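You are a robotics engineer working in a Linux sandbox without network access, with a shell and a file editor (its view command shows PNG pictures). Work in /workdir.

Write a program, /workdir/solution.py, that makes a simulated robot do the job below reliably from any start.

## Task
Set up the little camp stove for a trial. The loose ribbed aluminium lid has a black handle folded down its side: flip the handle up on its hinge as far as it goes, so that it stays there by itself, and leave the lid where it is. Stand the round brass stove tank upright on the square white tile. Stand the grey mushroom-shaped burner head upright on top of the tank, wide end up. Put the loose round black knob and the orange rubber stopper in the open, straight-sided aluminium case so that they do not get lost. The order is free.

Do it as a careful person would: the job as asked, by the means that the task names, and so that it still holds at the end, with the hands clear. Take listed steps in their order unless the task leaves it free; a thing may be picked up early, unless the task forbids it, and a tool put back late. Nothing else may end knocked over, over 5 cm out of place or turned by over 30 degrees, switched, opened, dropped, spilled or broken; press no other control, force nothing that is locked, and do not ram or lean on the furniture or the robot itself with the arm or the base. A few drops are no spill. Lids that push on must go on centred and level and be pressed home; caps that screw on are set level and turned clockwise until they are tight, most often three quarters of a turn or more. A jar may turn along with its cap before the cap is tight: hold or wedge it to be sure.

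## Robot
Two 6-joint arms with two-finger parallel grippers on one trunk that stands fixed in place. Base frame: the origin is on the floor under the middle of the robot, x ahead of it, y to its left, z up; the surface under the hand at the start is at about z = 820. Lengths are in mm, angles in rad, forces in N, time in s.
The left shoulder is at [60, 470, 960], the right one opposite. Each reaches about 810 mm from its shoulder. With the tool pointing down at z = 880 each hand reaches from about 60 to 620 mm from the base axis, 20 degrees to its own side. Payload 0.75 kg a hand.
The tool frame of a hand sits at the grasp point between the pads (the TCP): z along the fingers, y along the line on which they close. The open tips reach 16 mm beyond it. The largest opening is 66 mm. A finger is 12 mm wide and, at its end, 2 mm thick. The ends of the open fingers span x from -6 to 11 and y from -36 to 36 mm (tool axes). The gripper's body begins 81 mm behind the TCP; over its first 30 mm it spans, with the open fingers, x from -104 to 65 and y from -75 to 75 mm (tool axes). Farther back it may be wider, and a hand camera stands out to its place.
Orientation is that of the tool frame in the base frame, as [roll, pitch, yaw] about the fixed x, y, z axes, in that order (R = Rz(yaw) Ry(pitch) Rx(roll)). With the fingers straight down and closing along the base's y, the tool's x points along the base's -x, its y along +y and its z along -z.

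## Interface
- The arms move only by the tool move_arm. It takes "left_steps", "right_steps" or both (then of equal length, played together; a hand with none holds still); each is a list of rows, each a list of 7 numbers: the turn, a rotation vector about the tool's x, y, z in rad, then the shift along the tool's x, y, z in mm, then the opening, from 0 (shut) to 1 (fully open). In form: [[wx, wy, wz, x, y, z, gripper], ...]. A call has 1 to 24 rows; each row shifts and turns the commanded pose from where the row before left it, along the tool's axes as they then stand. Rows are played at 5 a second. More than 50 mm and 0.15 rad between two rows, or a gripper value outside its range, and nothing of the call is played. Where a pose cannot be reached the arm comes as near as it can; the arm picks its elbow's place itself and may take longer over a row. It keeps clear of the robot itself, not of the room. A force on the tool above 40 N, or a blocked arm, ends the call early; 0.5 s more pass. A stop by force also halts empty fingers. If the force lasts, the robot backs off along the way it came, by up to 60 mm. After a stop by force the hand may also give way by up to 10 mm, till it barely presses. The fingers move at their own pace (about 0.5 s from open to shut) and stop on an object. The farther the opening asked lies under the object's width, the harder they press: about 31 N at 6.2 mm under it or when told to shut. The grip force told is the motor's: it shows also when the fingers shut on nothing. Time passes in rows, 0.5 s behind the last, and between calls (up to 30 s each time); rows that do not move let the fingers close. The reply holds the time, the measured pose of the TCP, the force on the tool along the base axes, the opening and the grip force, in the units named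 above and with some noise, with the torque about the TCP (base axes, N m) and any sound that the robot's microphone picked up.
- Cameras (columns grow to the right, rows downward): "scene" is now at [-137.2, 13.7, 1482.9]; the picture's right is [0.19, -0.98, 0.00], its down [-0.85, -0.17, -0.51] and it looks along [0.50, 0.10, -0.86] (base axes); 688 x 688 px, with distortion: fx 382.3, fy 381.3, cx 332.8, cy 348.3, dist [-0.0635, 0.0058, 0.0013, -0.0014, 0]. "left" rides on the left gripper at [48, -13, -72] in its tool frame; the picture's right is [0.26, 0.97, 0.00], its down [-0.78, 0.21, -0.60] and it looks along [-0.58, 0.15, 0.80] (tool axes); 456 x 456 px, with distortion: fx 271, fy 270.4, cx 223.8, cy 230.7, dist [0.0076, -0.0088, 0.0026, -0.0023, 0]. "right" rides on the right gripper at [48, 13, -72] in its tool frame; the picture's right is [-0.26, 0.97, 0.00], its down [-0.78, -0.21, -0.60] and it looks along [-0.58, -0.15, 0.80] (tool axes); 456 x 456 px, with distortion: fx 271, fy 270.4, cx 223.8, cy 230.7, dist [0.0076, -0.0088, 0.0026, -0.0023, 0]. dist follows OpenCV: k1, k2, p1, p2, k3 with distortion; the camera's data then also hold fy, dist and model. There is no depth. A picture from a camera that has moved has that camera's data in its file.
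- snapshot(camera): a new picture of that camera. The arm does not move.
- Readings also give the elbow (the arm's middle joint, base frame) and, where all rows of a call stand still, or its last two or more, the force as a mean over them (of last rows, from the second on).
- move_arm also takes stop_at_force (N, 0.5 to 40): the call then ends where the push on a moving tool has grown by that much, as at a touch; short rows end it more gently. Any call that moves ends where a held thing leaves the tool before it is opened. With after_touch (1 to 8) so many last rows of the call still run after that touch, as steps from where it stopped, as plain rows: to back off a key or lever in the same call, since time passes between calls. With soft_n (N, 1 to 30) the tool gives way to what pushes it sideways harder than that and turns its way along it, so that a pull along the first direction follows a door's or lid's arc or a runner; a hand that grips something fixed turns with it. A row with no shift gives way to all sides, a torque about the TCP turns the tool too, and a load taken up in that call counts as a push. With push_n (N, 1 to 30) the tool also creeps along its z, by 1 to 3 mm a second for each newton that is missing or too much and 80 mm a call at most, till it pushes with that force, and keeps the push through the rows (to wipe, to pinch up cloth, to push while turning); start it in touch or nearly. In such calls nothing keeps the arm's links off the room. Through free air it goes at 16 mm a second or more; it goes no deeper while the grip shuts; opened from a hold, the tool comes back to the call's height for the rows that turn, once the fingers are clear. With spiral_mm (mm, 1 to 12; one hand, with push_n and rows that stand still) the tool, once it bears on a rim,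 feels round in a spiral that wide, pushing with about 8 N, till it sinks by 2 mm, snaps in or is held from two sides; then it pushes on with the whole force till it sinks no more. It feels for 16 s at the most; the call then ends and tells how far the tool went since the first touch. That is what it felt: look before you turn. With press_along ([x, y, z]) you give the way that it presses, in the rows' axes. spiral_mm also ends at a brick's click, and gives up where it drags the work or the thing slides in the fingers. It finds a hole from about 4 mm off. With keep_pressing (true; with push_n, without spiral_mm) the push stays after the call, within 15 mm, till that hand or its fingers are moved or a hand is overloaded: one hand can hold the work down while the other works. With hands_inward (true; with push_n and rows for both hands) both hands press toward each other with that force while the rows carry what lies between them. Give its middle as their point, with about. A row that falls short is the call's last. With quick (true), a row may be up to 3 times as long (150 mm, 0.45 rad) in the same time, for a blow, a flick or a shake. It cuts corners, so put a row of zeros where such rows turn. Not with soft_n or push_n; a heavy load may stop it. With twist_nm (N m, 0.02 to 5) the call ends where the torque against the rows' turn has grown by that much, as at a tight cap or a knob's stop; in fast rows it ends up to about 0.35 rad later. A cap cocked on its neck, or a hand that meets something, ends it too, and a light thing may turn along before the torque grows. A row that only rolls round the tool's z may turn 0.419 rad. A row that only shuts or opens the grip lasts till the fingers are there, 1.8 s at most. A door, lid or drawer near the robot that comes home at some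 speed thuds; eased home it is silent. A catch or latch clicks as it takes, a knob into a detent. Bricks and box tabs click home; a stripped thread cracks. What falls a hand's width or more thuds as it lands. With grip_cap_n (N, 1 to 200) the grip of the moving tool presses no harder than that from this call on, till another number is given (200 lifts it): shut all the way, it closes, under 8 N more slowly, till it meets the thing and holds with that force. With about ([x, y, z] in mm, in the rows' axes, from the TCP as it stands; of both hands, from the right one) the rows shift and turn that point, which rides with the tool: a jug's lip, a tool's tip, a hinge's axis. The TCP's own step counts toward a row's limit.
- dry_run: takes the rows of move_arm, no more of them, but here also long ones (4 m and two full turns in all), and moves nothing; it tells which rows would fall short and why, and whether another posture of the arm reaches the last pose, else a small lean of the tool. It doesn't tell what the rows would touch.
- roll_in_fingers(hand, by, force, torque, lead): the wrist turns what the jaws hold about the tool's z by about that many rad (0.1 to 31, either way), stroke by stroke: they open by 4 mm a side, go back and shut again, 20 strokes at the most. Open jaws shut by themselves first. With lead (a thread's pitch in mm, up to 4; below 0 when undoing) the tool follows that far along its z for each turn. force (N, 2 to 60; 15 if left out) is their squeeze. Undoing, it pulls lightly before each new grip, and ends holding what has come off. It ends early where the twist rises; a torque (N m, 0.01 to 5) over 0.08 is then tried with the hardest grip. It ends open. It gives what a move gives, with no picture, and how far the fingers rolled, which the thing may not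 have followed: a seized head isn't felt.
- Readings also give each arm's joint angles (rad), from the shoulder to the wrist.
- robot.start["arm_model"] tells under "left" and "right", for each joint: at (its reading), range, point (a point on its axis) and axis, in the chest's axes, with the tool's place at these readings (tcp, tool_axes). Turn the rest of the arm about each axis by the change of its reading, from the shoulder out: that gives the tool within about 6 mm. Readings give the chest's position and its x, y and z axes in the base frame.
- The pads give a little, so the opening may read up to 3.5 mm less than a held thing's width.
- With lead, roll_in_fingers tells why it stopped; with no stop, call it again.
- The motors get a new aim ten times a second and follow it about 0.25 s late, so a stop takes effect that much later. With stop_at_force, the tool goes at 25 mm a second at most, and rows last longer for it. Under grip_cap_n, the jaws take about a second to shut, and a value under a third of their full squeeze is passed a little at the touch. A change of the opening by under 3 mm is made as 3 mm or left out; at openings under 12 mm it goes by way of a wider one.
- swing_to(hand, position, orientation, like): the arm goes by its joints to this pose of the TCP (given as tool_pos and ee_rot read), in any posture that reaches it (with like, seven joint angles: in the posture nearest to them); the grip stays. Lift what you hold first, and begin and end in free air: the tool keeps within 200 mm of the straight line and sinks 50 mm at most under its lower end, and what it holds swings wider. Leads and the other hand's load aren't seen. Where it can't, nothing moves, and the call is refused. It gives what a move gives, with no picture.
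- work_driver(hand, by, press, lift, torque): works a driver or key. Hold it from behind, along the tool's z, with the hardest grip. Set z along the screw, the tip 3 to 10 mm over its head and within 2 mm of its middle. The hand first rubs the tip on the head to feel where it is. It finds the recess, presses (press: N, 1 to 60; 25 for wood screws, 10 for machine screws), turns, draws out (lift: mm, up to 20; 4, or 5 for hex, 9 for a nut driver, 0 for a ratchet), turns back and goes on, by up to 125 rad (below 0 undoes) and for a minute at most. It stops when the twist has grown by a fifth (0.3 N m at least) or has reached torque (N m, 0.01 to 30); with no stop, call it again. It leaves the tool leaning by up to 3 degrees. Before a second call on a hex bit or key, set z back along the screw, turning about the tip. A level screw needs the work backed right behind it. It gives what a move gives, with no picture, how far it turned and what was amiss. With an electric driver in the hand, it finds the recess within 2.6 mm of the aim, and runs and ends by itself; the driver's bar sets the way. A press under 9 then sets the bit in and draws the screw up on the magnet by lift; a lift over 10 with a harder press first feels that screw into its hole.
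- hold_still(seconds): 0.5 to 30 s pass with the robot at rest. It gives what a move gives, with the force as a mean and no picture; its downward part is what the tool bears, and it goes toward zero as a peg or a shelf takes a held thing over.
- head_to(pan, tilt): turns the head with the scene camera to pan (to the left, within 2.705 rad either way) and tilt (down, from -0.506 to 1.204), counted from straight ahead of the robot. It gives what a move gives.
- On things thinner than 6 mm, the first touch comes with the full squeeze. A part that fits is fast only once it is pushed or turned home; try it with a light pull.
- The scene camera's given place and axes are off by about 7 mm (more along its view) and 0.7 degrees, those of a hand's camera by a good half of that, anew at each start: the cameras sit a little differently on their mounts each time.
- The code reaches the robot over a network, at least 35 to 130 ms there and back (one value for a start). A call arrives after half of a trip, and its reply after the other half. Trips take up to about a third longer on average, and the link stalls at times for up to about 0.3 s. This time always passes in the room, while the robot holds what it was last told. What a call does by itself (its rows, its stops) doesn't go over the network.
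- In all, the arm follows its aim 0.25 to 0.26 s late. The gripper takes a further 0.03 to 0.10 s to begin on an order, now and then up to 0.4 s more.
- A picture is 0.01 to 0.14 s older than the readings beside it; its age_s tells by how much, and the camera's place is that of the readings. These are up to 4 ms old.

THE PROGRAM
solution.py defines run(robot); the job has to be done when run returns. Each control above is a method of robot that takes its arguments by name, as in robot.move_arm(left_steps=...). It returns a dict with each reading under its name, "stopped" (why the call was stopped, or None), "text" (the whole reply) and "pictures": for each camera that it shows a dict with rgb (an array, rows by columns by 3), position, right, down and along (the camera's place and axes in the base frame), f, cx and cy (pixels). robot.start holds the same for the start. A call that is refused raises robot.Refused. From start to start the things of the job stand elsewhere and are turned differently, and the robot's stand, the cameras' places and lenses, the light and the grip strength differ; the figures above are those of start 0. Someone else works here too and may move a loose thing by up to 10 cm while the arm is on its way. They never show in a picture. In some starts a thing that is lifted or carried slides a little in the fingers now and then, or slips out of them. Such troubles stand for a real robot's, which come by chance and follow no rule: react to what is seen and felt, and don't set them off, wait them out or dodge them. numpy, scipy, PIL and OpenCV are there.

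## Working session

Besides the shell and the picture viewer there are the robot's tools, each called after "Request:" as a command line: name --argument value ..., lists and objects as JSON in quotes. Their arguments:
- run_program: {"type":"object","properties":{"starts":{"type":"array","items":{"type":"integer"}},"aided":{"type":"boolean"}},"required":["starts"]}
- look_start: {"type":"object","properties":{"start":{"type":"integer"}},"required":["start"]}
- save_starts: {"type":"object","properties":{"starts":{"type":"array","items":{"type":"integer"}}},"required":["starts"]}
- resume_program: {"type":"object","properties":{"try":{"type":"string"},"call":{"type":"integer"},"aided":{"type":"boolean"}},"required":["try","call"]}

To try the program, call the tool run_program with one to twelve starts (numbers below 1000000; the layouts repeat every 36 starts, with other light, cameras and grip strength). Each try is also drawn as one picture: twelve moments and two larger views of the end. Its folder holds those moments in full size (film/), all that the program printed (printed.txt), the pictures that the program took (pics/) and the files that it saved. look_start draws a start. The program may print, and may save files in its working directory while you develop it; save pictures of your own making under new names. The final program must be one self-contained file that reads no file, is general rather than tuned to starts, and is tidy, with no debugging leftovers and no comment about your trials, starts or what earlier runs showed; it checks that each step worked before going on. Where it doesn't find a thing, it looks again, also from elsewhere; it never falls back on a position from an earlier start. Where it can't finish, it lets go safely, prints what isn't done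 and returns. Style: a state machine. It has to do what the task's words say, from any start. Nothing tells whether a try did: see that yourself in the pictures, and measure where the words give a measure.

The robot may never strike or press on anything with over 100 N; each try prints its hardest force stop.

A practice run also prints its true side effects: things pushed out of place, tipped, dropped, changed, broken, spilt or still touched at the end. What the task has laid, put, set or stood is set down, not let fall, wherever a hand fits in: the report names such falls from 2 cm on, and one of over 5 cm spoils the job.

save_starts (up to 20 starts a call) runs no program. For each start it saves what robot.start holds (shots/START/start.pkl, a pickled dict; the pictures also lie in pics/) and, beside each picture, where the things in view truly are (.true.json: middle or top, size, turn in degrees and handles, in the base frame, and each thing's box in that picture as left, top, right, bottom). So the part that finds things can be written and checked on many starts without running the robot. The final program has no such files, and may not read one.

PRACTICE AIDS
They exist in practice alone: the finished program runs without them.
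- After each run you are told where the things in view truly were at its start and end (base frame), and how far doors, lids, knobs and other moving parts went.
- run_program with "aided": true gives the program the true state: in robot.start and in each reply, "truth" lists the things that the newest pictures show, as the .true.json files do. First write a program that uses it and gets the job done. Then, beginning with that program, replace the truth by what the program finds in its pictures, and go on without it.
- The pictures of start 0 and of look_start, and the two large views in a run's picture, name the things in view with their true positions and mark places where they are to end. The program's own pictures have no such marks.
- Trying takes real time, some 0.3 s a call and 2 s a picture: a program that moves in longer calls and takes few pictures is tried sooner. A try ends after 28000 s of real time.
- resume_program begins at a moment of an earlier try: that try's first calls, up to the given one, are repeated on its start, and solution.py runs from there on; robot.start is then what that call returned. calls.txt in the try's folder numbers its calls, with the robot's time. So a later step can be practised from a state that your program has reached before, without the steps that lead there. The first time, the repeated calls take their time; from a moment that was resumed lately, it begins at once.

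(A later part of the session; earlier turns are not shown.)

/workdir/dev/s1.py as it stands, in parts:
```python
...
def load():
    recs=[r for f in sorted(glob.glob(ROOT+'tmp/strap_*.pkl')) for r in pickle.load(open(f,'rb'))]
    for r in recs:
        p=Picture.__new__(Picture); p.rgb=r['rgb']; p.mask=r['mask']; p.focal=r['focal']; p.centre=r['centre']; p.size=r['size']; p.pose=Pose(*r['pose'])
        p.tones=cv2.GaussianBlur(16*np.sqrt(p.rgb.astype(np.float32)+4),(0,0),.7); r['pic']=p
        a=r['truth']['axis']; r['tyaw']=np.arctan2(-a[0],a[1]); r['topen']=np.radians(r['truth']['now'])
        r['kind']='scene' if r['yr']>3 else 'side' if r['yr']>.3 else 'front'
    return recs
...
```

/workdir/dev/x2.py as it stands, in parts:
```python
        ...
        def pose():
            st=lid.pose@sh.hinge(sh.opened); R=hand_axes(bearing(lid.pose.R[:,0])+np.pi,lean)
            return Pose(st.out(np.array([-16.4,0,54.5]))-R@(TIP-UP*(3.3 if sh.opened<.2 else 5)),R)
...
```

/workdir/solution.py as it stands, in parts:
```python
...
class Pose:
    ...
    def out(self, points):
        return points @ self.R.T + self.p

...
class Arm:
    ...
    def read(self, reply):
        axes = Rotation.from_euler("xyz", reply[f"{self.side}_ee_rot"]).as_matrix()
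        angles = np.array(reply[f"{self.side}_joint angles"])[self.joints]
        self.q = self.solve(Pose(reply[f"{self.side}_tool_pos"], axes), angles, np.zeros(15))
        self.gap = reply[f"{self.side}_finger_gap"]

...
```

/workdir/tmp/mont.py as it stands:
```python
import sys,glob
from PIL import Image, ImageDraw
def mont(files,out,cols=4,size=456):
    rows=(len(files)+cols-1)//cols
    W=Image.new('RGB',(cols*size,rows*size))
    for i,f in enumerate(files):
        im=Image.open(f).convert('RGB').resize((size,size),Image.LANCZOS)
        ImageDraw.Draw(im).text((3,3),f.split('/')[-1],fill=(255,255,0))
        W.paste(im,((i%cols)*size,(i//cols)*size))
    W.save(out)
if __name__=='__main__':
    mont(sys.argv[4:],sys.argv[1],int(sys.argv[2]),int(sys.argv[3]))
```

Request:
run_program --starts '[7,9,18,34,1009,1012,1018,1020,1022,1041]' --aided true

```text
start 7: the program ran to its end; ended at 107 s after 58 calls; force stops 0; side effects: none; picture: runs/015_start7/film.png
truly, at the start (base frame, mm): stove case handle middle [338.0, -112.0, 860.0], turned to -0.0 degrees (shut 0.0, open 90.0); stove knob middle [242.0, -129.0, 829.0], turned -159.0 degrees; ribbed stove case middle [372.0, 28.0, 857.0], turned 2.0 degrees; rubber stopper middle [239.0, 126.0, 833.0], turned -23.0 degrees; small brass stove tank middle [253.0, 29.0, 853.0], turned -49.0 degrees; glue drip tile middle [416.0, 216.0, 823.0], turned 90.0 degrees; stove burner head middle [319.0, 154.0, 845.0], turned -28.0 degrees; ribbed stove case cover middle [390.0, -100.0, 849.0], turned -90.0 degrees; brass hand pump middle [530.0, 70.0, 830.0], turned 90.0 degrees; pump plunger middle [530.0, 0.0, 830.0], slid to 0.0 (shut 0.0, open 90.0); wire brush middle [450.0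, -320.0, 840.0], turned -82.0 degrees; lighter trigger middle [574.0, -9.0, 829.0], slid to -0.0 (shut 0.0, open 9.0); filler cap middle [563.0, 397.0, 968.0], turned -90.0 degrees; long gas lighter middle [586.0, -33.0, 829.0], turned -90.0 degrees; fuel valve wheel middle [654.0, 324.0, 989.0], turned to 0.0 degrees (shut 0.0, open 180.0)
truly, at the end (base frame, mm): stove case handle middle [297.0, -110.0, 828.0], turned to 90.0 degrees (shut 0.0, open 90.0); stove knob middle [242.0, -129.0, 829.0], turned -159.0 degrees; ribbed stove case middle [372.0, 28.0, 857.0], turned 2.0 degrees; rubber stopper middle [239.0, 126.0, 833.0], turned -23.0 degrees; small brass stove tank middle [253.0, 29.0, 853.0], turned -49.0 degrees; glue drip tile middle [416.0, 216.0, 823.0], turned 90.0 degrees; stove burner head middle [319.0, 154.0, 845.0], turned -28.0 degrees; wire brush middle [450.0, -320.0, 840.0], turned -82.0 degrees; filler cap middle [563.0, 397.0, 968.0], turned -90.0 degrees; looped generator tube middle [630.0, 396.0, 1069.0], turned -90.0 degrees; generator jam nut middle [642.0, 393.0, 1023.0], turned to 0.0 degrees (shut 0.0, open 1440.0); lantern mantle middle [651.0, 424.0, 1089.0], turned -90.0 degrees; lantern mantle middle [651.0, 381.0, 1088.0], turned -90.0 degrees; ribbed stove case cover middle [387.0, -87.0, 849.0], turned -88.0 degrees; pressure lantern middle [640.0, 400.0, 1052.0], turned -90.0 degrees; fuel valve wheel middle [654.0, 324.0, 989.0], turned to 0.0 degrees (shut 0.0, open 180.0)
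truly, parts that move: stove case handle turns from 0 (shut) to 90 (open) degrees: -0 at the start, -0 to 90 on the way, 90 at the end; pump plunger slides from 0 (shut) to 90 (open) mm: 0 at the start, 0 to 0 on the way, 0 at the end; lighter trigger slides from 0 (shut) to 9 (open) mm: -0 at the start, -0 to -0 on the way, -0 at the end; fuel valve wheel turns from 0 (shut) to 180 (open) degrees: 0 at the start, 0 to 0 on the way, 0 at the end; generator jam nut turns from 0 (shut) to 1440 (open) degrees: 0 at the start, 0 to 0 on the way, 0 at the end; lantern bail turns from 0 (shut) to 160 (open) degrees: -0 at the start, -0 to -0 on the way, -0 at the end
P -0.0 h0 (0,0,0) t0 | S 45.1 h7 (0,5,3) t3 | L 42.4 h1 (-3,4,1) t1 | O 43.1 h0 (-2,4,0) t0 | F 43.1 h0 (-2,4,0) t0
P 43.2 h0 (-2,5,0) t0 | S 90.0 h9 (-5,9,12) t3 | L 90.0 h3 (-7,10,6) t3 | O 90.0 h0 (-3,11,0) t0 | F 90.0 h0 (-3,11,0) t0
calls 58 t 106.5 real 170 cpu 23

start 9: the program ran to its end; ended at 103 s after 53 calls; force stops 0; side effects: none; picture: runs/015_start9/film.png
truly, at the start (base frame, mm): stove case handle middle [338.0, -211.0, 860.0], turned to -0.0 degrees (shut 0.0, open 90.0); stove knob middle [254.0, -181.0, 829.0], turned 102.0 degrees; ribbed stove case middle [384.0, -11.0, 857.0], turned -7.0 degrees; rubber stopper middle [271.0, -3.0, 833.0], turned 142.0 degrees; small brass stove tank middle [250.0, -78.0, 853.0], turned -9.0 degrees; glue drip tile middle [295.0, 230.0, 823.0], turned 117.0 degrees; stove burner head middle [357.0, 118.0, 845.0], turned -113.0 degrees; ribbed stove case cover middle [390.0, -200.0, 849.0], turned -90.0 degrees; brass hand pump middle [530.0, -30.0, 830.0], turned 90.0 degrees; filler cap middle [563.0, 297.0,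 968.0], turned -90.0 degrees; pump plunger middle [530.0, -100.0, 830.0], slid to 0.0 (shut 0.0, open 90.0); fuel valve wheel middle [654.0, 224.0, 989.0], turned to 0.0 degrees (shut 0.0, open 180.0); looped generator tube middle [630.0, 296.0, 1069.0], turned -90.0 degrees; lighter trigger middle [574.0, -109.0, 829.0], slid to -0.0 (shut 0.0, open 9.0); long gas lighter middle [586.0, -133.0, 829.0], turned -90.0 degrees; wire brush middle [450.0, -420.0, 840.0], turned -82.0 degrees
truly, at the end (base frame, mm): stove case handle middle [296.0, -218.0, 829.0], turned to 88.7 degrees (shut 0.0, open 90.0); stove knob middle [254.0, -181.0, 829.0], turned 102.0 degrees; ribbed stove case middle [384.0, -11.0, 857.0], turned -7.0 degrees; rubber stopper middle [271.0, -3.0, 833.0], turned 142.0 degrees; small brass stove tank middle [250.0, -78.0, 853.0], turned -9.0 degrees; glue drip tile middle [295.0, 230.0, 823.0], turned 117.0 degrees; stove burner head middle [357.0, 118.0, 845.0], turned -113.0 degrees; wire brush middle [450.0, -420.0, 840.0], turned -82.0 degrees; ribbed stove case cover middle [386.0, -194.0, 849.0], turned -87.0 degrees; filler cap middle [563.0, 297.0, 968.0], turned -90.0 degrees; looped generator tube middle [630.0, 296.0, 1069.0], turned -90.0 degrees; lantern mantle middle [651.0, 324.0, 1089.0], turned -90.0 degrees; generator jam nut middle [642.0, 294.0, 1023.0], turned to 0.0 degrees (shut 0.0, open 1440.0); lantern mantle middle [651.0, 281.0, 1088.0], turned -90.0 degrees
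truly, parts that move: stove case handle turns from 0 (shut) to 90 (open) degrees: -0 at the start, -0 to 90 on the way, 88.7 at the end; pump plunger slides from 0 (shut) to 90 (open) mm: 0 at the start, 0 to 0 on the way, 0 at the end; fuel valve wheel turns from 0 (shut) to 180 (open) degrees: 0 at the start, 0 to 0 on the way, 0 at the end; lighter trigger slides from 0 (shut) to 9 (open) mm: -0 at the start, -0 to -0 on the way, -0 at the end; generator jam nut turns from 0 (shut) to 1440 (open) degrees: 0 at the start, 0 to 0 on the way, 0 at the end
P -0.0 h0 (0,0,0) t0 | S 43.9 h4 (2,1,2) t2 | L 41.6 h0 (0,1,0) t0 | O 41.6 h0 (0,1,0) t0 | F 41.6 h0 (0,1,0) t0
P 41.8 h0 (0,1,0) t0 | S 90.0 h9 (-1,3,14) t5 | L 90.0 h2 (-2,4,6) t5 | O 88.7 h0 (-4,4,0) t0 | F 88.7 h0 (-4,4,0) t0
calls 53 t 103.0 real 173 cpu 23

start 18: the program ran to its end; ended at 98 s after 53 calls; force stops 0; side effects: none; picture: runs/015_start18/film.png
truly, at the start (base frame, mm): stove case handle middle [388.0, -212.0, 860.0], turned to -0.0 degrees (shut 0.0, open 90.0); stove knob middle [289.0, -170.0, 829.0], turned -164.0 degrees; ribbed stove case middle [479.0, 3.0, 857.0], turned -80.0 degrees; rubber stopper middle [370.0, -9.0, 833.0], turned -20.0 degrees; small brass stove tank middle [304.0, -86.0, 853.0], turned -142.0 degrees; glue drip tile middle [351.0, 184.0, 823.0], turned -179.0 degrees; stove burner head middle [341.0, 82.0, 845.0], turned -76.0 degrees; ribbed stove case cover middle [440.0, -200.0, 849.0], turned -90.0 degrees; filler cap middle [613.0, 297.0, 968.0], turned -90.0 degrees; brass hand pump middle [580.0, -30.0, 830.0], turned 90.0 degrees; pump plunger middle [580.0, -100.0, 830.0], slid to 0.0 (shut 0.0, open 90.0); wire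 brush middle [500.0, -420.0, 840.0], turned -82.0 degrees
truly, at the end (base frame, mm): stove case handle middle [340.0, -210.0, 829.0], turned to 89.1 degrees (shut 0.0, open 90.0); stove knob middle [289.0, -170.0, 829.0], turned -164.0 degrees; ribbed stove case middle [479.0, 3.0, 857.0], turned -80.0 degrees; rubber stopper middle [370.0, -9.0, 833.0], turned -20.0 degrees; small brass stove tank middle [304.0, -86.0, 853.0], turned -142.0 degrees; glue drip tile middle [351.0, 184.0, 823.0], turned -179.0 degrees; stove burner head middle [341.0, 82.0, 845.0], turned -76.0 degrees; wire brush middle [500.0, -420.0, 840.0], turned -82.0 degrees; ribbed stove case cover middle [430.0, -187.0, 849.0], turned -88.0 degrees; filler cap middle [613.0, 297.0, 968.0], turned -90.0 degrees
truly, parts that move: stove case handle turns from 0 (shut) to 90 (open) degrees: -0 at the start, -0 to 90 on the way, 89.1 at the end; pump plunger slides from 0 (shut) to 90 (open) mm: 0 at the start, 0 to 0 on the way, 0 at the end; lighter trigger slides from 0 (shut) to 9 (open) mm: -0 at the start, -0 to -0 on the way, -0 at the end
P -0.0 h0 (0,0,0) t0 | S 44.5 h6 (0,5,3) t3 | L 42.9 h3 (-2,6,2) t2 | O 42.9 h0 (-3,7,0) t0 | F 42.9 h0 (-3,7,0) t0
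P 43.2 h0 (-3,8,0) t0 | S 90.0 h8 (-4,11,14) t6 | L 90.0 h3 (-8,13,8) t5 | O 89.1 h0 (-10,12,0) t0 | F 89.1 h0 (-10,12,0) t0
calls 53 t 97.6 real 159 cpu 23

start 34: the program ran to its end; ended at 114 s after 61 calls; force stops 0; side effects: none; picture: runs/015_start34/film.png
truly, at the start (base frame, mm): stove case handle middle [338.0, -162.0, 860.0], turned to -0.0 degrees (shut 0.0, open 90.0); stove knob middle [281.0, -134.0, 829.0], turned 106.0 degrees; ribbed stove case middle [434.0, 20.0, 857.0], turned 169.0 degrees; rubber stopper middle [301.0, 48.0, 833.0], turned 67.0 degrees; small brass stove tank middle [300.0, -37.0, 853.0], turned -17.0 degrees; glue drip tile middle [425.0, 185.0, 823.0], turned -177.0 degrees; stove burner head middle [269.0, 232.0, 845.0], turned 98.0 degrees; ribbed stove case cover middle [390.0, -150.0, 849.0], turned -90.0 degrees; brass hand pump middle [530.0, 20.0, 830.0], turned 90.0 degrees; pump plunger middle [530.0, -50.0, 830.0], slid to 0.0 (shut 0.0, open 90.0); filler cap middle [563.0, 347.0, 968.0], turned -90.0 degrees; lighter trigger middle [574.0, -59.0, 829.0], slid to -0.0 (shut 0.0, open 9.0); long gas lighter middle [586.0, -83.0, 829.0], turned -90.0 degrees; wire brush middle [450.0, -370.0, 840.0], turned -82.0 degrees; fuel valve wheel middle [654.0, 274.0, 989.0], turned to 0.0 degrees (shut 0.0, open 180.0); looped generator tube middle [630.0, 346.0, 1069.0], turned -90.0 degrees
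truly, at the end (base frame, mm): stove case handle middle [299.0, -164.0, 829.0], turned to 89.7 degrees (shut 0.0, open 90.0); stove knob middle [281.0, -133.0, 829.0], turned 106.0 degrees; ribbed stove case middle [434.0, 20.0, 857.0], turned 169.0 degrees; rubber stopper middle [301.0, 48.0, 833.0], turned 67.0 degrees; small brass stove tank middle [300.0, -37.0, 853.0], turned -17.0 degrees; glue drip tile middle [425.0, 185.0, 823.0], turned -177.0 degrees; stove burner head middle [269.0, 232.0, 845.0], turned 98.0 degrees; wire brush middle [450.0, -370.0, 840.0], turned -82.0 degrees; filler cap middle [563.0, 347.0, 968.0], turned -90.0 degrees; ribbed stove case cover middle [390.0, -147.0, 849.0], turned -92.0 degrees; looped generator tube middle [630.0, 346.0, 1069.0], turned -90.0 degrees; generator jam nut middle [642.0, 343.0, 1023.0], turned to 0.0 degrees (shut 0.0, open 1440.0); lantern mantle middle [651.0, 374.0, 1089.0], turned -90.0 degrees; lantern mantle middle [651.0, 331.0, 1088.0], turned -90.0 degrees; pressure lantern middle [640.0, 350.0, 1052.0], turned -90.0 degrees; fuel valve wheel middle [654.0, 274.0, 989.0], turned to 0.0 degrees (shut 0.0, open 180.0)
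truly, parts that move: stove case handle turns from 0 (shut) to 90 (open) degrees: -0 at the start, -0 to 90 on the way, 89.7 at the end; pump plunger slides from 0 (shut) to 90 (open) mm: 0 at the start, 0 to 0 on the way, 0 at the end; lighter trigger slides from 0 (shut) to 9 (open) mm: -0 at the start, -0 to -0 on the way, -0 at the end; fuel valve wheel turns from 0 (shut) to 180 (open) degrees: 0 at the start, 0 to 0 on the way, 0 at the end; generator jam nut turns from 0 (shut) to 1440 (open) degrees: 0 at the start, 0 to 0 on the way, 0 at the end
P -0.0 h0 (0,0,0) t0 | S 42.7 h2 (3,-2,1) t1 | L 42.2 h1 (0,1,1) t1 | O 42.6 h0 (1,1,0) t0 | F 42.6 h0 (1,1,0) t0
P 42.8 h0 (1,1,0) t0 | S 90.0 h4 (2,2,2) t2 | L 90.0 h0 (-1,2,3) t3 | O 89.7 h0 (0,2,0) t0 | F 89.7 h0 (0,2,0) t0
calls 61 t 114.0 real 161 cpu 24

start 1009: the program ran to its end; ended at 100 s after 53 calls; force stops 0; side effects: none; picture: runs/015_start1009/film.png
truly, at the start (base frame, mm): stove case handle middle [338.0, -211.0, 860.0], turned to -0.0 degrees (shut 0.0, open 90.0); stove knob middle [295.0, -179.0, 829.0], turned 124.0 degrees; ribbed stove case middle [402.0, 42.0, 857.0], turned -83.0 degrees; rubber stopper middle [332.0, -87.0, 833.0], turned -157.0 degrees; small brass stove tank middle [267.0, -92.0, 853.0], turned -2.0 degrees; glue drip tile middle [432.0, 281.0, 823.0], turned 71.0 degrees; stove burner head middle [257.0, 67.0, 845.0], turned -84.0 degrees; ribbed stove case cover middle [390.0, -200.0, 849.0], turned -90.0 degrees; brass hand pump middle [530.0, -30.0, 830.0], turned 90.0 degrees; pump plunger middle [530.0, -100.0, 830.0], slid to 0.0 (shut 0.0, open 90.0); lighter trigger middle [574.0, -109.0, 829.0], slid to -0.0 (shut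 0.0, open 9.0); long gas lighter middle [586.0, -133.0, 829.0], turned -90.0 degrees; fuel valve wheel middle [654.0, 224.0, 989.0], turned to 0.0 degrees (shut 0.0, open 180.0); wire brush middle [450.0, -420.0, 840.0], turned -82.0 degrees; looped generator tube middle [630.0, 296.0, 1069.0], turned -90.0 degrees; lantern mantle middle [651.0, 281.0, 1088.0], turned -90.0 degrees
truly, at the end (base frame, mm): stove case handle middle [299.0, -218.0, 829.0], turned to 89.5 degrees (shut 0.0, open 90.0); stove knob middle [295.0, -179.0, 829.0], turned 124.0 degrees; ribbed stove case middle [402.0, 42.0, 857.0], turned -83.0 degrees; rubber stopper middle [332.0, -87.0, 833.0], turned -157.0 degrees; small brass stove tank middle [267.0, -92.0, 853.0], turned -2.0 degrees; glue drip tile middle [432.0, 281.0, 823.0], turned 71.0 degrees; stove burner head middle [257.0, 67.0, 845.0], turned -84.0 degrees; wire brush middle [450.0, -420.0, 840.0], turned -82.0 degrees; ribbed stove case cover middle [389.0, -196.0, 849.0], turned -89.0 degrees; filler cap middle [563.0, 297.0, 968.0], turned -90.0 degrees; looped generator tube middle [630.0, 296.0, 1069.0], turned -90.0 degrees; lantern mantle middle [651.0, 324.0, 1089.0], turned -90.0 degrees; generator jam nut middle [642.0, 294.0, 1023.0], turned to 0.0 degrees (shut 0.0, open 1440.0); lantern mantle middle [651.0, 281.0, 1088.0], turned -90.0 degrees; pressure lantern middle [640.0, 300.0, 1052.0], turned -90.0 degrees
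truly, parts that move: stove case handle turns from 0 (shut) to 90 (open) degrees: -0 at the start, -0 to 90 on the way, 89.5 at the end; pump plunger slides from 0 (shut) to 90 (open) mm: 0 at the start, 0 to 0 on the way, 0 at the end; lighter trigger slides from 0 (shut) to 9 (open) mm: -0 at the start, -0 to -0 on the way, -0 at the end; fuel valve wheel turns from 0 (shut) to 180 (open) degrees: 0 at the start, 0 to 0 on the way, 0 at the end; generator jam nut turns from 0 (shut) to 1440 (open) degrees: 0 at the start, 0 to 0 on the way, 0 at the end
P 0.0 h0 (0,0,0) t0 | S 40.6 h0 (1,-1,0) t0 | L 41.7 h1 (1,0,0) t0 | O 41.9 h0 (2,0,0) t0 | F 41.9 h0 (2,0,0) t0
P 42.8 h0 (2,0,0) t0 | S 90.0 h10 (2,2,15) t5 | L 90.0 h3 (-2,0,8) t5 | O 89.5 h0 (-1,3,0) t0 | F 89.5 h0 (-1,3,0) t0
calls 53 t 100.3 real 150 cpu 25

start 1012: the program ran to its end; ended at 108 s after 55 calls; force stops 0; side effects: none; picture: runs/015_start1012/film.png
truly, at the start (base frame, mm): stove case handle middle [338.0, -162.0, 860.0], turned to -0.0 degrees (shut 0.0, open 90.0); stove knob middle [281.0, -115.0, 829.0], turned 99.0 degrees; ribbed stove case middle [420.0, 106.0, 857.0], turned -6.0 degrees; rubber stopper middle [300.0, 57.0, 833.0], turned -10.0 degrees; small brass stove tank middle [296.0, -15.0, 853.0], turned -46.0 degrees; glue drip tile middle [346.0, 338.0, 823.0], turned 134.0 degrees; stove burner head middle [288.0, 185.0, 845.0], turned 54.0 degrees; ribbed stove case cover middle [390.0, -150.0, 849.0], turned -90.0 degrees; pump plunger middle [530.0, -50.0, 830.0], slid to 0.0 (shut 0.0, open 90.0); brass hand pump middle [530.0, 20.0, 830.0], turned 90.0 degrees; lighter trigger middle [574.0, -59.0, 829.0], slid to -0.0 (shut 0.0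, open 9.0); filler cap middle [563.0, 347.0, 968.0], turned -90.0 degrees; long gas lighter middle [586.0, -83.0, 829.0], turned -90.0 degrees; wire brush middle [450.0, -370.0, 840.0], turned -82.0 degrees; fuel valve wheel middle [654.0, 274.0, 989.0], turned to 0.0 degrees (shut 0.0, open 180.0); looped generator tube middle [630.0, 346.0, 1069.0], turned -90.0 degrees
truly, at the end (base frame, mm): stove case handle middle [296.0, -165.0, 828.0], turned to 90.0 degrees (shut 0.0, open 90.0); stove knob middle [281.0, -115.0, 829.0], turned 99.0 degrees; ribbed stove case middle [420.0, 106.0, 857.0], turned -6.0 degrees; rubber stopper middle [300.0, 57.0, 833.0], turned -10.0 degrees; small brass stove tank middle [296.0, -15.0, 853.0], turned -46.0 degrees; glue drip tile middle [346.0, 338.0, 823.0], turned 134.0 degrees; stove burner head middle [288.0, 185.0, 845.0], turned 54.0 degrees; wire brush middle [450.0, -370.0, 840.0], turned -82.0 degrees; filler cap middle [563.0, 347.0, 968.0], turned -90.0 degrees; ribbed stove case cover middle [385.0, -141.0, 849.0], turned -87.0 degrees; looped generator tube middle [630.0, 346.0, 1069.0], turned -90.0 degrees; generator jam nut middle [642.0, 343.0, 1023.0], turned to 0.0 degrees (shut 0.0, open 1440.0); lantern mantle middle [651.0, 374.0, 1089.0], turned -90.0 degrees; lantern mantle middle [651.0, 331.0, 1088.0], turned -90.0 degrees; pressure lantern middle [640.0, 350.0, 1052.0], turned -90.0 degrees; fuel valve wheel middle [654.0, 274.0, 989.0], turned to 0.0 degrees (shut 0.0, open 180.0)
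truly, parts that move: stove case handle turns from 0 (shut) to 90 (open) degrees: -0 at the start, -0 to 90 on the way, 90 at the end; pump plunger slides from 0 (shut) to 90 (open) mm: 0 at the start, 0 to 0 on the way, 0 at the end; lighter trigger slides from 0 (shut) to 9 (open) mm: -0 at the start, -0 to -0 on the way, -0 at the end; fuel valve wheel turns from 0 (shut) to 180 (open) degrees: 0 at the start, 0 to 0 on the way, 0 at the end; generator jam nut turns from 0 (shut) to 1440 (open) degrees: 0 at the start, 0 to 0 on the way, 0 at the end
P 0.2 h0 (0,0,0) t0 | S 44.7 h6 (1,3,3) t3 | L 41.5 h0 (-3,3,0) t0 | O 41.0 h0 (-3,3,0) t0 | F 41.0 h0 (-3,3,0) t0
P 41.5 h0 (-3,3,0) t0 | S 90.0 h7 (-6,5,10) t3 | L 90.0 h2 (-7,7,4) t2 | O 90.0 h0 (-5,8,0) t0 | F 90.0 h0 (-5,8,0) t0
calls 55 t 108.0 real 158 cpu 23

start 1018: the program ran to its end; ended at 113 s after 63 calls; force stops 0; side effects: none; picture: runs/015_start1018/film.png
truly, at the start (base frame, mm): stove case handle middle [338.0, -162.0, 860.0], turned to -0.0 degrees (shut 0.0, open 90.0); stove knob middle [249.0, -173.0, 829.0], turned 16.0 degrees; ribbed stove case middle [442.0, 57.0, 857.0], turned 88.0 degrees; rubber stopper middle [317.0, 82.0, 833.0], turned 47.0 degrees; small brass stove tank middle [281.0, -12.0, 853.0], turned 33.0 degrees; glue drip tile middle [303.0, 311.0, 823.0], turned 155.0 degrees; stove burner head middle [317.0, 189.0, 845.0], turned -180.0 degrees; ribbed stove case cover middle [390.0, -150.0, 849.0], turned -90.0 degrees; pump plunger middle [530.0, -50.0, 830.0], slid to 0.0 (shut 0.0, open 90.0); brass hand pump middle [530.0, 20.0, 830.0], turned 90.0 degrees; filler cap middle [563.0, 347.0, 968.0], turned -90.0 degrees; lighter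 trigger middle [574.0, -59.0, 829.0], slid to -0.0 (shut 0.0, open 9.0); long gas lighter middle [586.0, -83.0, 829.0], turned -90.0 degrees; wire brush middle [450.0, -370.0, 840.0], turned -82.0 degrees; fuel valve wheel middle [654.0, 274.0, 989.0], turned to 0.0 degrees (shut 0.0, open 180.0); looped generator tube middle [630.0, 346.0, 1069.0], turned -90.0 degrees
truly, at the end (base frame, mm): stove case handle middle [291.0, -161.0, 830.0], turned to 87.6 degrees (shut 0.0, open 90.0); stove knob middle [248.0, -174.0, 829.0], turned 14.0 degrees; ribbed stove case middle [442.0, 57.0, 857.0], turned 88.0 degrees; rubber stopper middle [317.0, 82.0, 833.0], turned 47.0 degrees; small brass stove tank middle [281.0, -12.0, 853.0], turned 33.0 degrees; glue drip tile middle [303.0, 311.0, 823.0], turned 155.0 degrees; stove burner head middle [317.0, 189.0, 845.0], turned -180.0 degrees; wire brush middle [450.0, -370.0, 840.0], turned -82.0 degrees; filler cap middle [563.0, 347.0, 968.0], turned -90.0 degrees; ribbed stove case cover middle [381.0, -138.0, 849.0], turned -88.0 degrees; looped generator tube middle [630.0, 346.0, 1069.0], turned -90.0 degrees; generator jam nut middle [642.0, 343.0, 1023.0], turned to 0.0 degrees (shut 0.0, open 1440.0); lantern mantle middle [651.0, 374.0, 1089.0], turned -90.0 degrees; lantern mantle middle [651.0, 331.0, 1088.0], turned -90.0 degrees; pressure lantern middle [640.0, 350.0, 1052.0], turned -90.0 degrees; fuel valve wheel middle [654.0, 274.0, 989.0], turned to 0.0 degrees (shut 0.0, open 180.0)
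truly, parts that move: stove case handle turns from 0 (shut) to 90 (open) degrees: -0 at the start, -0 to 90 on the way, 87.6 at the end; pump plunger slides from 0 (shut) to 90 (open) mm: 0 at the start, 0 to 0 on the way, 0 at the end; lighter trigger slides from 0 (shut) to 9 (open) mm: -0 at the start, -0 to -0 on the way, -0 at the end; fuel valve wheel turns from 0 (shut) to 180 (open) degrees: 0 at the start, 0 to 0 on the way, 0 at the end; generator jam nut turns from 0 (shut) to 1440 (open) degrees: 0 at the start, 0 to 0 on the way, 0 at the end; lantern bail turns from 0 (shut) to 160 (open) degrees: -0 at the start, -0 to -0 on the way, -0 at the end
P 0.5 h0 (0,0,0) t0 | S 44.2 h4 (0,1,2) t2 | L 42.4 h0 (-1,3,0) t0 | O 42.4 h0 (-1,3,0) t0 | F 42.4 h0 (-1,3,0) t0
P 42.3 h0 (-2,5,1) t1 | S 90.0 h10 (-4,9,16) t6 | L 90.0 h4 (-5,11,9) t6 | O 87.6 h0 (-9,11,0) t0 | F 87.6 h0 (-9,11,0) t0
calls 63 t 113.0 real 178 cpu 23

start 1020: the program ran to its end; ended at 102 s after 56 calls; force stops 0; side effects: none; picture: runs/015_start1020/film.png
truly, at the start (base frame, mm): stove case handle middle [338.0, -162.0, 860.0], turned to -0.0 degrees (shut 0.0, open 90.0); stove knob middle [245.0, -111.0, 829.0], turned 48.0 degrees; ribbed stove case middle [441.0, 8.0, 857.0], turned 87.0 degrees; rubber stopper middle [360.0, 162.0, 833.0], turned 138.0 degrees; small brass stove tank middle [247.0, -34.0, 853.0], turned 92.0 degrees; glue drip tile middle [334.0, 335.0, 823.0], turned -158.0 degrees; stove burner head middle [247.0, 142.0, 845.0], turned -25.0 degrees; ribbed stove case cover middle [390.0, -150.0, 849.0], turned -90.0 degrees; pump plunger middle [530.0, -50.0, 830.0], slid to 0.0 (shut 0.0, open 90.0); brass hand pump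 middle [530.0, 20.0, 830.0], turned 90.0 degrees; filler cap middle [563.0, 347.0, 968.0], turned -90.0 degrees; lighter trigger middle [574.0, -59.0, 829.0], slid to -0.0 (shut 0.0, open 9.0); wire brush middle [450.0, -370.0, 840.0], turned -82.0 degrees; long gas lighter middle [586.0, -83.0, 829.0], turned -90.0 degrees; fuel valve wheel middle [654.0, 274.0, 989.0], turned to 0.0 degrees (shut 0.0, open 180.0); looped generator tube middle [630.0, 346.0, 1069.0], turned -90.0 degrees
truly, at the end (base frame, mm): stove case handle middle [300.0, -165.0, 829.0], turned to 89.9 degrees (shut 0.0, open 90.0); stove knob middle [245.0, -111.0, 829.0], turned 48.0 degrees; ribbed stove case middle [441.0, 8.0, 857.0], turned 87.0 degrees; rubber stopper middle [360.0, 162.0, 833.0], turned 138.0 degrees; small brass stove tank middle [247.0, -34.0, 853.0], turned 92.0 degrees; glue drip tile middle [334.0, 335.0, 823.0], turned -158.0 degrees; stove burner head middle [247.0, 142.0, 845.0], turned -25.0 degrees; wire brush middle [450.0, -370.0, 840.0], turned -82.0 degrees; filler cap middle [563.0, 347.0, 968.0], turned -90.0 degrees; ribbed stove case cover middle [391.0, -147.0, 849.0], turned -91.0 degrees; looped generator tube middle [630.0, 346.0, 1069.0], turned -90.0 degrees; generator jam nut middle [642.0, 343.0, 1023.0], turned to 0.0 degrees (shut 0.0, open 1440.0); lantern mantle middle [651.0, 374.0, 1089.0], turned -90.0 degrees; left mantle holder middle [651.0, 372.0, 1112.0], turned to 0.0 degrees (shut 0.0, open 8.0); lantern mantle middle [651.0, 331.0, 1088.0], turned -90.0 degrees; right mantle holder middle [651.0, 329.0, 1112.0], turned to -0.0 degrees (shut 0.0, open 8.0)
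truly, parts that move: stove case handle turns from 0 (shut) to 90 (open) degrees: -0 at the start, -0 to 90 on the way, 89.9 at the end; pump plunger slides from 0 (shut) to 90 (open) mm: 0 at the start, 0 to 0 on the way, 0 at the end; lighter trigger slides from 0 (shut) to 9 (open) mm: -0 at the start, -0 to -0 on the way, -0 at the end; fuel valve wheel turns from 0 (shut) to 180 (open) degrees: 0 at the start, 0 to 0 on the way, 0 at the end; generator jam nut turns from 0 (shut) to 1440 (open) degrees: 0 at the start, 0 to 0 on the way, 0 at the end; left mantle holder turns from 0 (shut) to 8 (open) degrees: 0 at the start, 0 to 0 on the way, 0 at the end; right mantle holder turns from 0 (shut) to 8 (open) degrees: -0 at the start, -0 to -0 on the way, -0 at the end
P 0.2 h0 (0,0,0) t0 | S 43.5 h4 (1,1,2) t2 | L 41.4 h0 (0,2,0) t0 | O 41.4 h0 (0,2,0) t0 | F 41.4 h0 (0,2,0) t0
P 41.7 h0 (0,2,0) t0 | S 90.0 h2 (2,2,1) t1 | L 90.0 h0 (0,3,2) t2 | O 89.9 h0 (1,3,0) t0 | F 89.9 h0 (1,3,0) t0
calls 56 t 102.3 real 144 cpu 23

start 1022: the program ran to its end; ended at 105 s after 54 calls; force stops 0; side effects: none; picture: runs/015_start1022/film.png
truly, at the start (base frame, mm): stove case handle middle [338.0, -112.0, 860.0], turned to -0.0 degrees (shut 0.0, open 90.0); stove knob middle [245.0, -116.0, 829.0], turned -35.0 degrees; ribbed stove case middle [429.0, 86.0, 857.0], turned -80.0 degrees; rubber stopper middle [293.0, 62.0, 833.0], turned -105.0 degrees; small brass stove tank middle [274.0, -22.0, 853.0], turned 144.0 degrees; glue drip tile middle [404.0, 281.0, 823.0], turned 60.0 degrees; stove burner head middle [283.0, 160.0, 845.0], turned 71.0 degrees; ribbed stove case cover middle [390.0, -100.0, 849.0], turned -90.0 degrees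; brass hand pump middle [530.0, 70.0, 830.0], turned 90.0 degrees; pump plunger middle [530.0, 0.0, 830.0], slid to 0.0 (shut 0.0, open 90.0); wire brush middle [450.0, -320.0, 840.0], turned -82.0 degrees; lighter trigger middle [574.0, -9.0, 829.0], slid to -0.0 (shut 0.0, open 9.0); long gas lighter middle [586.0, -33.0, 829.0], turned -90.0 degrees; filler cap middle [563.0, 397.0, 968.0], turned -90.0 degrees
truly, at the end (base frame, mm): stove case handle middle [296.0, -108.0, 828.0], turned to 90.0 degrees (shut 0.0, open 90.0); stove knob middle [245.0, -116.0, 829.0], turned -35.0 degrees; ribbed stove case middle [429.0, 86.0, 857.0], turned -80.0 degrees; rubber stopper middle [293.0, 62.0, 833.0], turned -105.0 degrees; small brass stove tank middle [274.0, -22.0, 853.0], turned 144.0 degrees; glue drip tile middle [404.0, 281.0, 823.0], turned 60.0 degrees; stove burner head middle [283.0, 160.0, 845.0], turned 71.0 degrees; wire brush middle [450.0, -320.0, 840.0], turned -82.0 degrees; filler cap middle [563.0, 397.0, 968.0], turned -90.0 degrees; looped generator tube middle [630.0, 396.0, 1069.0], turned -90.0 degrees; generator jam nut middle [642.0, 393.0, 1023.0], turned to 0.0 degrees (shut 0.0, open 1440.0); lantern mantle middle [651.0, 424.0, 1089.0], turned -90.0 degrees; lantern mantle middle [651.0, 381.0, 1088.0], turned -90.0 degrees; ribbed stove case cover middle [386.0, -88.0, 849.0], turned -90.0 degrees; pressure lantern middle [640.0, 400.0, 1052.0], turned -90.0 degrees; fuel valve wheel middle [654.0, 324.0, 989.0], turned to 0.0 degrees (shut 0.0, open 180.0)
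truly, parts that move: stove case handle turns from 0 (shut) to 90 (open) degrees: -0 at the start, -0 to 90 on the way, 90 at the end; pump plunger slides from 0 (shut) to 90 (open) mm: 0 at the start, 0 to 0 on the way, 0 at the end; lighter trigger slides from 0 (shut) to 9 (open) mm: -0 at the start, -0 to -0 on the way, -0 at the end; generator jam nut turns from 0 (shut) to 1440 (open) degrees: 0 at the start, 0 to 0 on the way, 0 at the end; fuel valve wheel turns from 0 (shut) to 180 (open) degrees: 0 at the start, 0 to 0 on the way, 0 at the end
P -0.0 h0 (0,0,0) t0 | S 45.0 h7 (2,5,3) t4 | L 42.5 h2 (-2,6,1) t1 | O 43.2 h0 (-1,7,0) t0 | F 43.2 h0 (-1,7,0) t0
P 43.8 h0 (-1,7,0) t0 | S 90.0 h7 (-2,10,9) t2 | L 90.0 h0 (-5,11,1) t2 | O 90.0 h0 (-4,11,0) t0 | F 90.0 h0 (-4,11,0) t0
calls 54 t 105.1 real 154 cpu 24

start 1041: the program ran to its end; ended at 100 s after 56 calls; force stops 0; side effects: none; picture: runs/015_start1041/film.png
truly, at the start (base frame, mm): stove case handle middle [388.0, -162.0, 860.0], turned to -0.0 degrees (shut 0.0, open 90.0); stove knob middle [296.0, -151.0, 829.0], turned 134.0 degrees; ribbed stove case middle [424.0, 125.0, 857.0], turned 160.0 degrees; rubber stopper middle [284.0, 116.0, 833.0], turned 106.0 degrees; small brass stove tank middle [328.0, -39.0, 853.0], turned 131.0 degrees; glue drip tile middle [469.0, 369.0, 823.0], turned -59.0 degrees; stove burner head middle [335.0, 296.0, 845.0], turned 40.0 degrees; ribbed stove case cover middle [440.0, -150.0, 849.0], turned -90.0 degrees; filler cap middle [613.0, 347.0, 968.0], turned -90.0 degrees; brass hand pump middle [580.0, 20.0, 830.0], turned 90.0 degrees; looped generator tube middle [680.0, 346.0, 1069.0], turned -90.0 degrees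; fuel valve wheel middle [704.0, 274.0, 989.0], turned to 0.0 degrees (shut 0.0, open 180.0); pump plunger middle [580.0, -50.0, 830.0], slid to 0.0 (shut 0.0, open 90.0); lantern mantle middle [701.0, 331.0, 1088.0], turned -90.0 degrees; lantern bail middle [720.0, 308.0, 1003.0], turned to -0.0 degrees (shut 0.0, open 160.0); wire brush middle [500.0, -370.0, 840.0], turned -82.0 degrees
truly, at the end (base frame, mm): stove case handle middle [349.0, -160.0, 829.0], turned to 89.9 degrees (shut 0.0, open 90.0); stove knob middle [334.0, -130.0, 829.0], turned 136.0 degrees; ribbed stove case middle [424.0, 125.0, 857.0], turned 160.0 degrees; rubber stopper middle [284.0, 116.0, 833.0], turned 106.0 degrees; small brass stove tank middle [328.0, -39.0, 853.0], turned 131.0 degrees; glue drip tile middle [469.0, 369.0, 823.0], turned -59.0 degrees; stove burner head middle [335.0, 296.0, 845.0], turned 40.0 degrees; wire brush middle [500.0, -370.0, 840.0], turned -82.0 degrees; filler cap middle [613.0, 347.0, 968.0], turned -90.0 degrees; ribbed stove case cover middle [441.0, -143.0, 849.0], turned -92.0 degrees
truly, parts that move: stove case handle turns from 0 (shut) to 90 (open) degrees: -0 at the start, -0 to 90 on the way, 89.9 at the end; fuel valve wheel turns from 0 (shut) to 180 (open) degrees: 0 at the start, 0 to 0 on the way, 0 at the end; pump plunger slides from 0 (shut) to 90 (open) mm: 0 at the start, 0 to 0 on the way, 0 at the end; lantern bail turns from 0 (shut) to 160 (open) degrees: -0 at the start, -0 to -0 on the way, -0 at the end; lighter trigger slides from 0 (shut) to 9 (open) mm: -0 at the start, -0 to -0 on the way, -0 at the end
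P -0.0 h0 (0,0,0) t0 | S 43.7 h4 (2,2,2) t2 | L 43.1 h3 (0,3,1) t2 | O 44.3 h0 (2,4,0) t0 | F 44.3 h0 (2,4,0) t0
P 45.4 h0 (2,5,0) t0 | S 90.0 h3 (2,7,1) t1 | L 90.0 h0 (-1,6,3) t3 | O 89.9 h0 (1,6,0) t0 | F 89.9 h0 (1,6,0) t0
calls 56 t 99.7 real 132 cpu 23
```

```bash
cd /workdir && grep -n -B14 -A8 TROUBLE runs/014_start19/log.txt | cut -c1-170
```

```text
36-  #25 look right: ti100 ta98 li83 ca86 st100 kn83 he94
37-    strap False open 41.8 yaw -167.0 score 0.37 true 46.8 -166.7 [393.0, -96.0, 849.0]
38-    strap True open 84.8 yaw -177.8 score 0.35 true 46.8 -166.7 [393.0, -96.0, 849.0]
39-#25 t=60.8 cpu=20 PINCH lid
40-   plan 55.4 right (np.float64(3.141592653589793), np.float64(0.2)) 0.12
41-    #27 r at [ 267.7 -101.9  916.2] miss [-2.  -0.1 -1.4] ang 0.7 gap 40.0 F [-6.2, -15.1, -2.1]
42-  #28 look right: ta100 li80 kn97
43-    strap False open 84.8 yaw -177.8 score 0.11 true 46.8 -166.7 [393.0, -96.0, 849.0]
44-    #29 r at [274.6 -99.6 873.3] miss [ 0.2 -2.  -1.6] ang 0.6 gap 24.0 F [-1.0, 4.0, 6.0]
45-    #30 r at [ 275.1 -101.1  872.1] miss [-0.3 -0.4 -0.3] ang 0.2 gap 24.0 F [0.9, 3.3, 4.9]
46-  #31 look right: li90 kn96
47-    strap False open 84.8 yaw -177.8 score 0.12 true 46.8 -166.7 [393.0, -96.0, 849.0]
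48-    #32 r at [ 277.9 -100.4  855.1] miss [-0.1 -1.   1. ] ang 0.3 gap 24.0 F [1.5, 4.1, 6.9]
49-    open 0.0 -> 0.0
50:   TROUBLE Trouble('the fingers have not closed on the handle')
51-#33 t=79.1 cpu=22 RECOVER lid
52-    #35 r at [ 274.1 -103.7  877. ] miss [-0.6  2.   1.6] ang 0.1 gap 0.0 F [0.0, -2.9, -9.7]
53-    #36 r at [ 264.4 -104.8  920.9] miss [0.8 0.9 0.3] ang 0.2 gap 0.0 F [0.3, -0.8, -9.6]
54-#36 t=83.6 cpu=22 SURVEY lid
55-    #38 r at [ 240.5 -429.  1059. ] miss [-0.5 -1.   1. ] ang 1.2 gap 65.9 F [1.4, 2.5, -7.6]
56-  #39 look scene: ti100 ta100 li91 ca95 st100 kn98 he98
57-    strap False open 84.8 yaw -177.8 score 0.27 true 46.8 -166.7 [393.0, -96.0, 849.0]
58-    strap False open 84.8 yaw -177.8 score 0.28 true 46.8 -166.7 [393.0, -96.0, 849.0]
```

```bash
cd /workdir && sed -n 28,38p runs/014_start19/log.txt | cut -c1-170; ls runs/014_start19 | head -30; cat dev/replay.py; python3 tmp/mont.py tmp/m.png 2 600 runs/014_start19/ov025_right.jpg runs/014_start19/ov028_right.jpg
```

```text
    #19 r at [ 264.4 -129.5  918.1] miss [ 1.  -0.2  0. ] ang 0.3 gap 23.8 F [4.4, 15.5, -4.8]
#20 t=46.1 cpu=14 SURVEY lid
    #22 r at [ 238.7 -431.4 1057.8] miss [1.3 1.4 2.2] ang 1.2 gap 65.9 F [-8.2, 0.6, -10.0]
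  #23 look scene: ti100 ta100 li91 ca95 st100 kn98 he95
    strap False open 41.8 yaw -167.3 score 0.26 true 46.8 -166.7 [393.0, -96.0, 849.0]
    strap False open 41.8 yaw -167.3 score 0.25 true 46.8 -166.7 [393.0, -96.0, 849.0]
#23 t=53.3 cpu=17 VIEW_HANDLE lid
    #24 r at [ 322.4 -186.   906.8] miss [-1.2  1.9  1.8] ang 1.1 gap 65.9 F [-10.8, -10.3, 0.4]
  #25 look right: ti100 ta98 li83 ca86 st100 kn83 he94
    strap False open 41.8 yaw -167.0 score 0.37 true 46.8 -166.7 [393.0, -96.0, 849.0]
    strap True open 84.8 yaw -177.8 score 0.35 true 46.8 -166.7 [393.0, -96.0, 849.0]
calls.txt
film
film.png
log.pkl
log.txt
ov000_left.jpg
ov000_right.jpg
ov000_scene.jpg
ov004_scene.jpg
ov007_right.jpg
ov010_right.jpg
ov023_scene.jpg
ov025_right.jpg
ov028_right.jpg
ov031_right.jpg
ov039_scene.jpg
ov041_right.jpg
ov043_right.jpg
ov047_right.jpg
ov059_scene.jpg
pics
printed.txt
solution.py
# replays logged runs with the current source; collects the strap pictures
from lib import *
import io,contextlib
class Done(BaseException): pass
class Replay:
    Refused=RuntimeError
    def __init__(s,st,log): s.start=st; s.log=log; s.n=0; s.truth={}
    def __getattr__(s,name):
        def call(**k):
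            while s.n<len(s.log) and s.log[s.n][0]!=name and s.log[s.n][0]=='snapshot': s.n+=1
            if s.n>=len(s.log) or s.log[s.n][0]!=name: raise Done()
            rep=s.log[s.n][2]; s.n+=1
            for t in rep.get('truth') or []: s.truth[t['name']]=t
            return rep
        return call
if __name__=='__main__':
  for d in sys.argv[1:]:
    st,log=pickle.load(open(ROOT+f'runs/{d}/log.pkl','rb')); r=Replay(st,log); out=[]
    f0=World.find_strap
    def fs(w,pic,yr,*a):
        lid=w.things['lid']; rec=dict(run=d,n=r.n,rgb=pic.rgb,tones=pic.tones,mask=pic.mask,focal=pic.focal,centre=pic.centre,size=pic.size,pose=(pic.pose.p,pic.pose.R),lid=(lid.pose.p,lid.pose.R),opened=lid.shape.opened,yr=yr,orange=a,truth=r.truth.get('stove case handle'),lidtruth=r.truth.get('ribbed stove case cover'))
        del rec['tones']; out.append(rec); return f0(w,pic,yr,*a)
    World.find_strap=fs
    j=Job(r)
    if d.startswith('012'):
        def ch(): j.thing=j.things['lid']; return j.view_handle
        j.choose=ch
    try: j.run()
    except Done: pass
    World.find_strap=f0
    pickle.dump(out,open(ROOT+f'tmp/strap_{d}.pkl','wb')); print(d,r.n,len(log),len(out),flush=True)
```

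View /workdir/tmp/m.png

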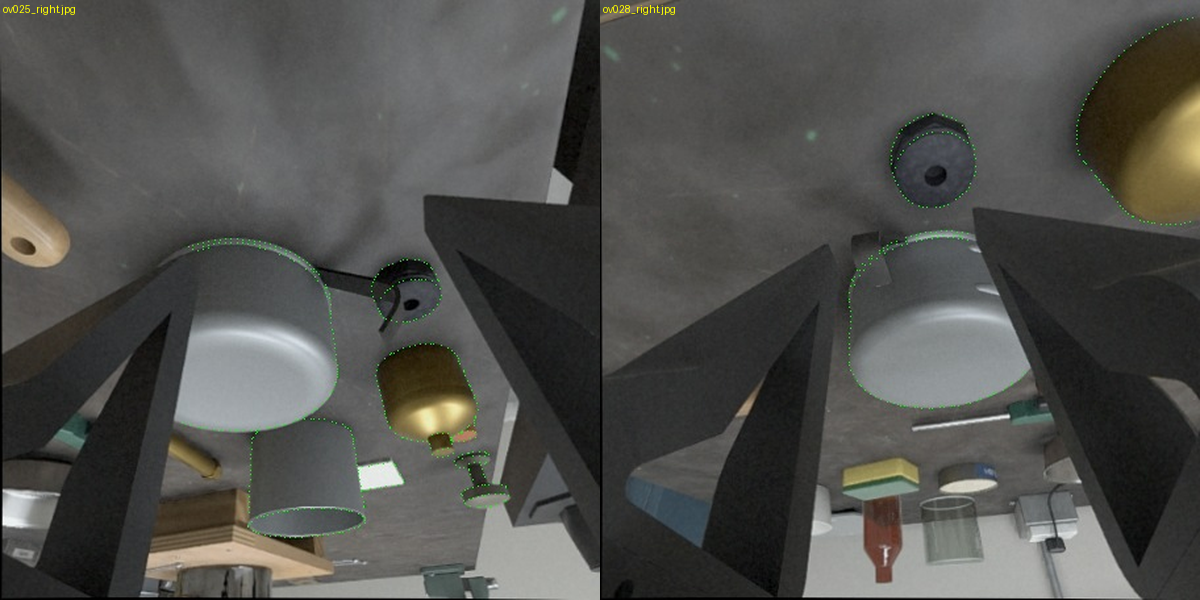

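```bash
cd /workdir && ls tmp/strap_* | tr '\n' ' '; cat dev/lib.py; cat > dev/replay2.py <<'EOF'
# replays runs with their own solution.py; collects the strap pictures
import sys,os,pickle,tempfile
os.environ['OMP_NUM_THREADS']='1'
ROOT='/workdir/'
class Done(BaseException): pass
class Replay:
    Refused=RuntimeError
    def __init__(s,st,log): s.start=st; s.log=log; s.n=0; s.truth={}
    def __getattr__(s,name):
        def call(**k):
            if s.n>=len(s.log) or s.log[s.n][0]!=name: raise Done()
            rep=s.log[s.n][2]; s.n+=1
            for t in rep.get('truth') or []: s.truth[t['name']]=t
            return rep
        return call
for d in sys.argv[1:]:
    os.chdir(tempfile.mkdtemp()); ns={}
    exec(open(ROOT+f'runs/{d}/solution.py').read(),ns)
    st,log=pickle.load(open(ROOT+f'runs/{d}/log.pkl','rb')); r=Replay(st,log); out=[]
    f0=ns['World'].find_strap
    def fs(w,pic,yr,*a):
        lid=w.things['lid']
        if not out or out[-1]['n']!=r.n: out.append(dict(run=d,n=r.n,rgb=pic.rgb,mask=pic.mask,focal=pic.focal,centre=pic.centre,size=pic.size,pose=(pic.pose.p,pic.pose.R),lid=(lid.pose.p,lid.pose.R),opened=lid.shape.opened,yr=yr,orange=a,truth=r.truth.get('stove case handle'),lidtruth=r.truth.get('ribbed stove case cover')))
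        return f0(w,pic,yr,*a)
    ns['World'].find_strap=fs; ns['print']=lambda *a,**k:None
    try: ns['run'](r)
    except Done: pass
    pickle.dump(out,open(ROOT+f'tmp/strap_{d}.pkl','wb')); print(d,r.n,len(log),len(out),flush=True)
EOF
export OMP_NUM_THREADS=1; (python3 dev/replay2.py $(cd runs; ls -d 014_*) & python3 dev/replay2.py $(cd runs; ls -d 015_*); wait)
```

```text
tmp/strap_011_start0.pkl tmp/strap_011_start1.pkl tmp/strap_011_start12.pkl tmp/strap_011_start18.pkl tmp/strap_011_start6.pkl tmp/strap_011_start9.pkl tmp/strap_012_start10.pkl tmp/strap_012_start12.pkl tmp/strap_012_start15.pkl tmp/strap_012_start21.pkl tmp/strap_012_start22.pkl tmp/strap_012_start29.pkl import sys,pickle,json,time,glob,os
ROOT='/workdir/'
exec(''.join(open(f).read() for f in sorted(glob.glob(ROOT+'src/*.py'))))
np.set_printoptions(linewidth=200,suppress=True,precision=2)
NAMES={'small brass stove tank':'tank','stove burner head':'head','rubber stopper':'stopper','stove knob':'knob','ribbed stove case':'case','ribbed stove case cover':'lid','glue drip tile':'tile'}
class Fake:
    Refused=RuntimeError
    def __init__(s,st): s.start=st
def truth_of(s): return {NAMES[t['name']]:np.array(t['centre']) for c in('scene','left','right') for t in json.load(open(ROOT+f'shots/{s}/pics/000_{c}.true.json'))['things'] if t['name'] in NAMES}
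def start_of(s): return pickle.load(open(ROOT+f'shots/{s}/start.pkl','rb'))
from PIL import Image
def dots(img,px,col,k=1):
    for u,v in px: cv2.circle(img,(int(round((u+.5)*k-.5)),int(round((v+.5)*k-.5))),0 if k==1 else 1,col,-1)
def bright(rgb): return (255*(rgb/255.)**.65).astype(np.uint8)
def sheet(ims,cols,out=ROOT+'tmp/a.png'):
    h=max(i.shape[0] for i in ims); w=max(i.shape[1] for i in ims); W=np.zeros((h*((len(ims)+cols-1)//cols),w*cols,3),np.uint8)
    for n,i in enumerate(ims): W[n//cols*h:n//cols*h+i.shape[0],n%cols*w:n%cols*w+i.shape[1]]=i
    Image.fromarray(W).save(out)
015_start1009 53 53 8
014_start1 43 43 8
014_start18 42 42 8
015_start1012 55 55 8
015_start1018 63 63 9
014_start19 59 59 12
015_start1020 56 56 8
014_start22 50 50 8
015_start1022 54 54 8
014_start34 64 64 12
015_start1041 56 56 8
014_start4 44 44 8
015_start18 53 53 8
014_start7 46 46 8
015_start34 61 61 8
014_start9 39 39 8
015_start7 58 58 8
015_start9 53 53 8
```

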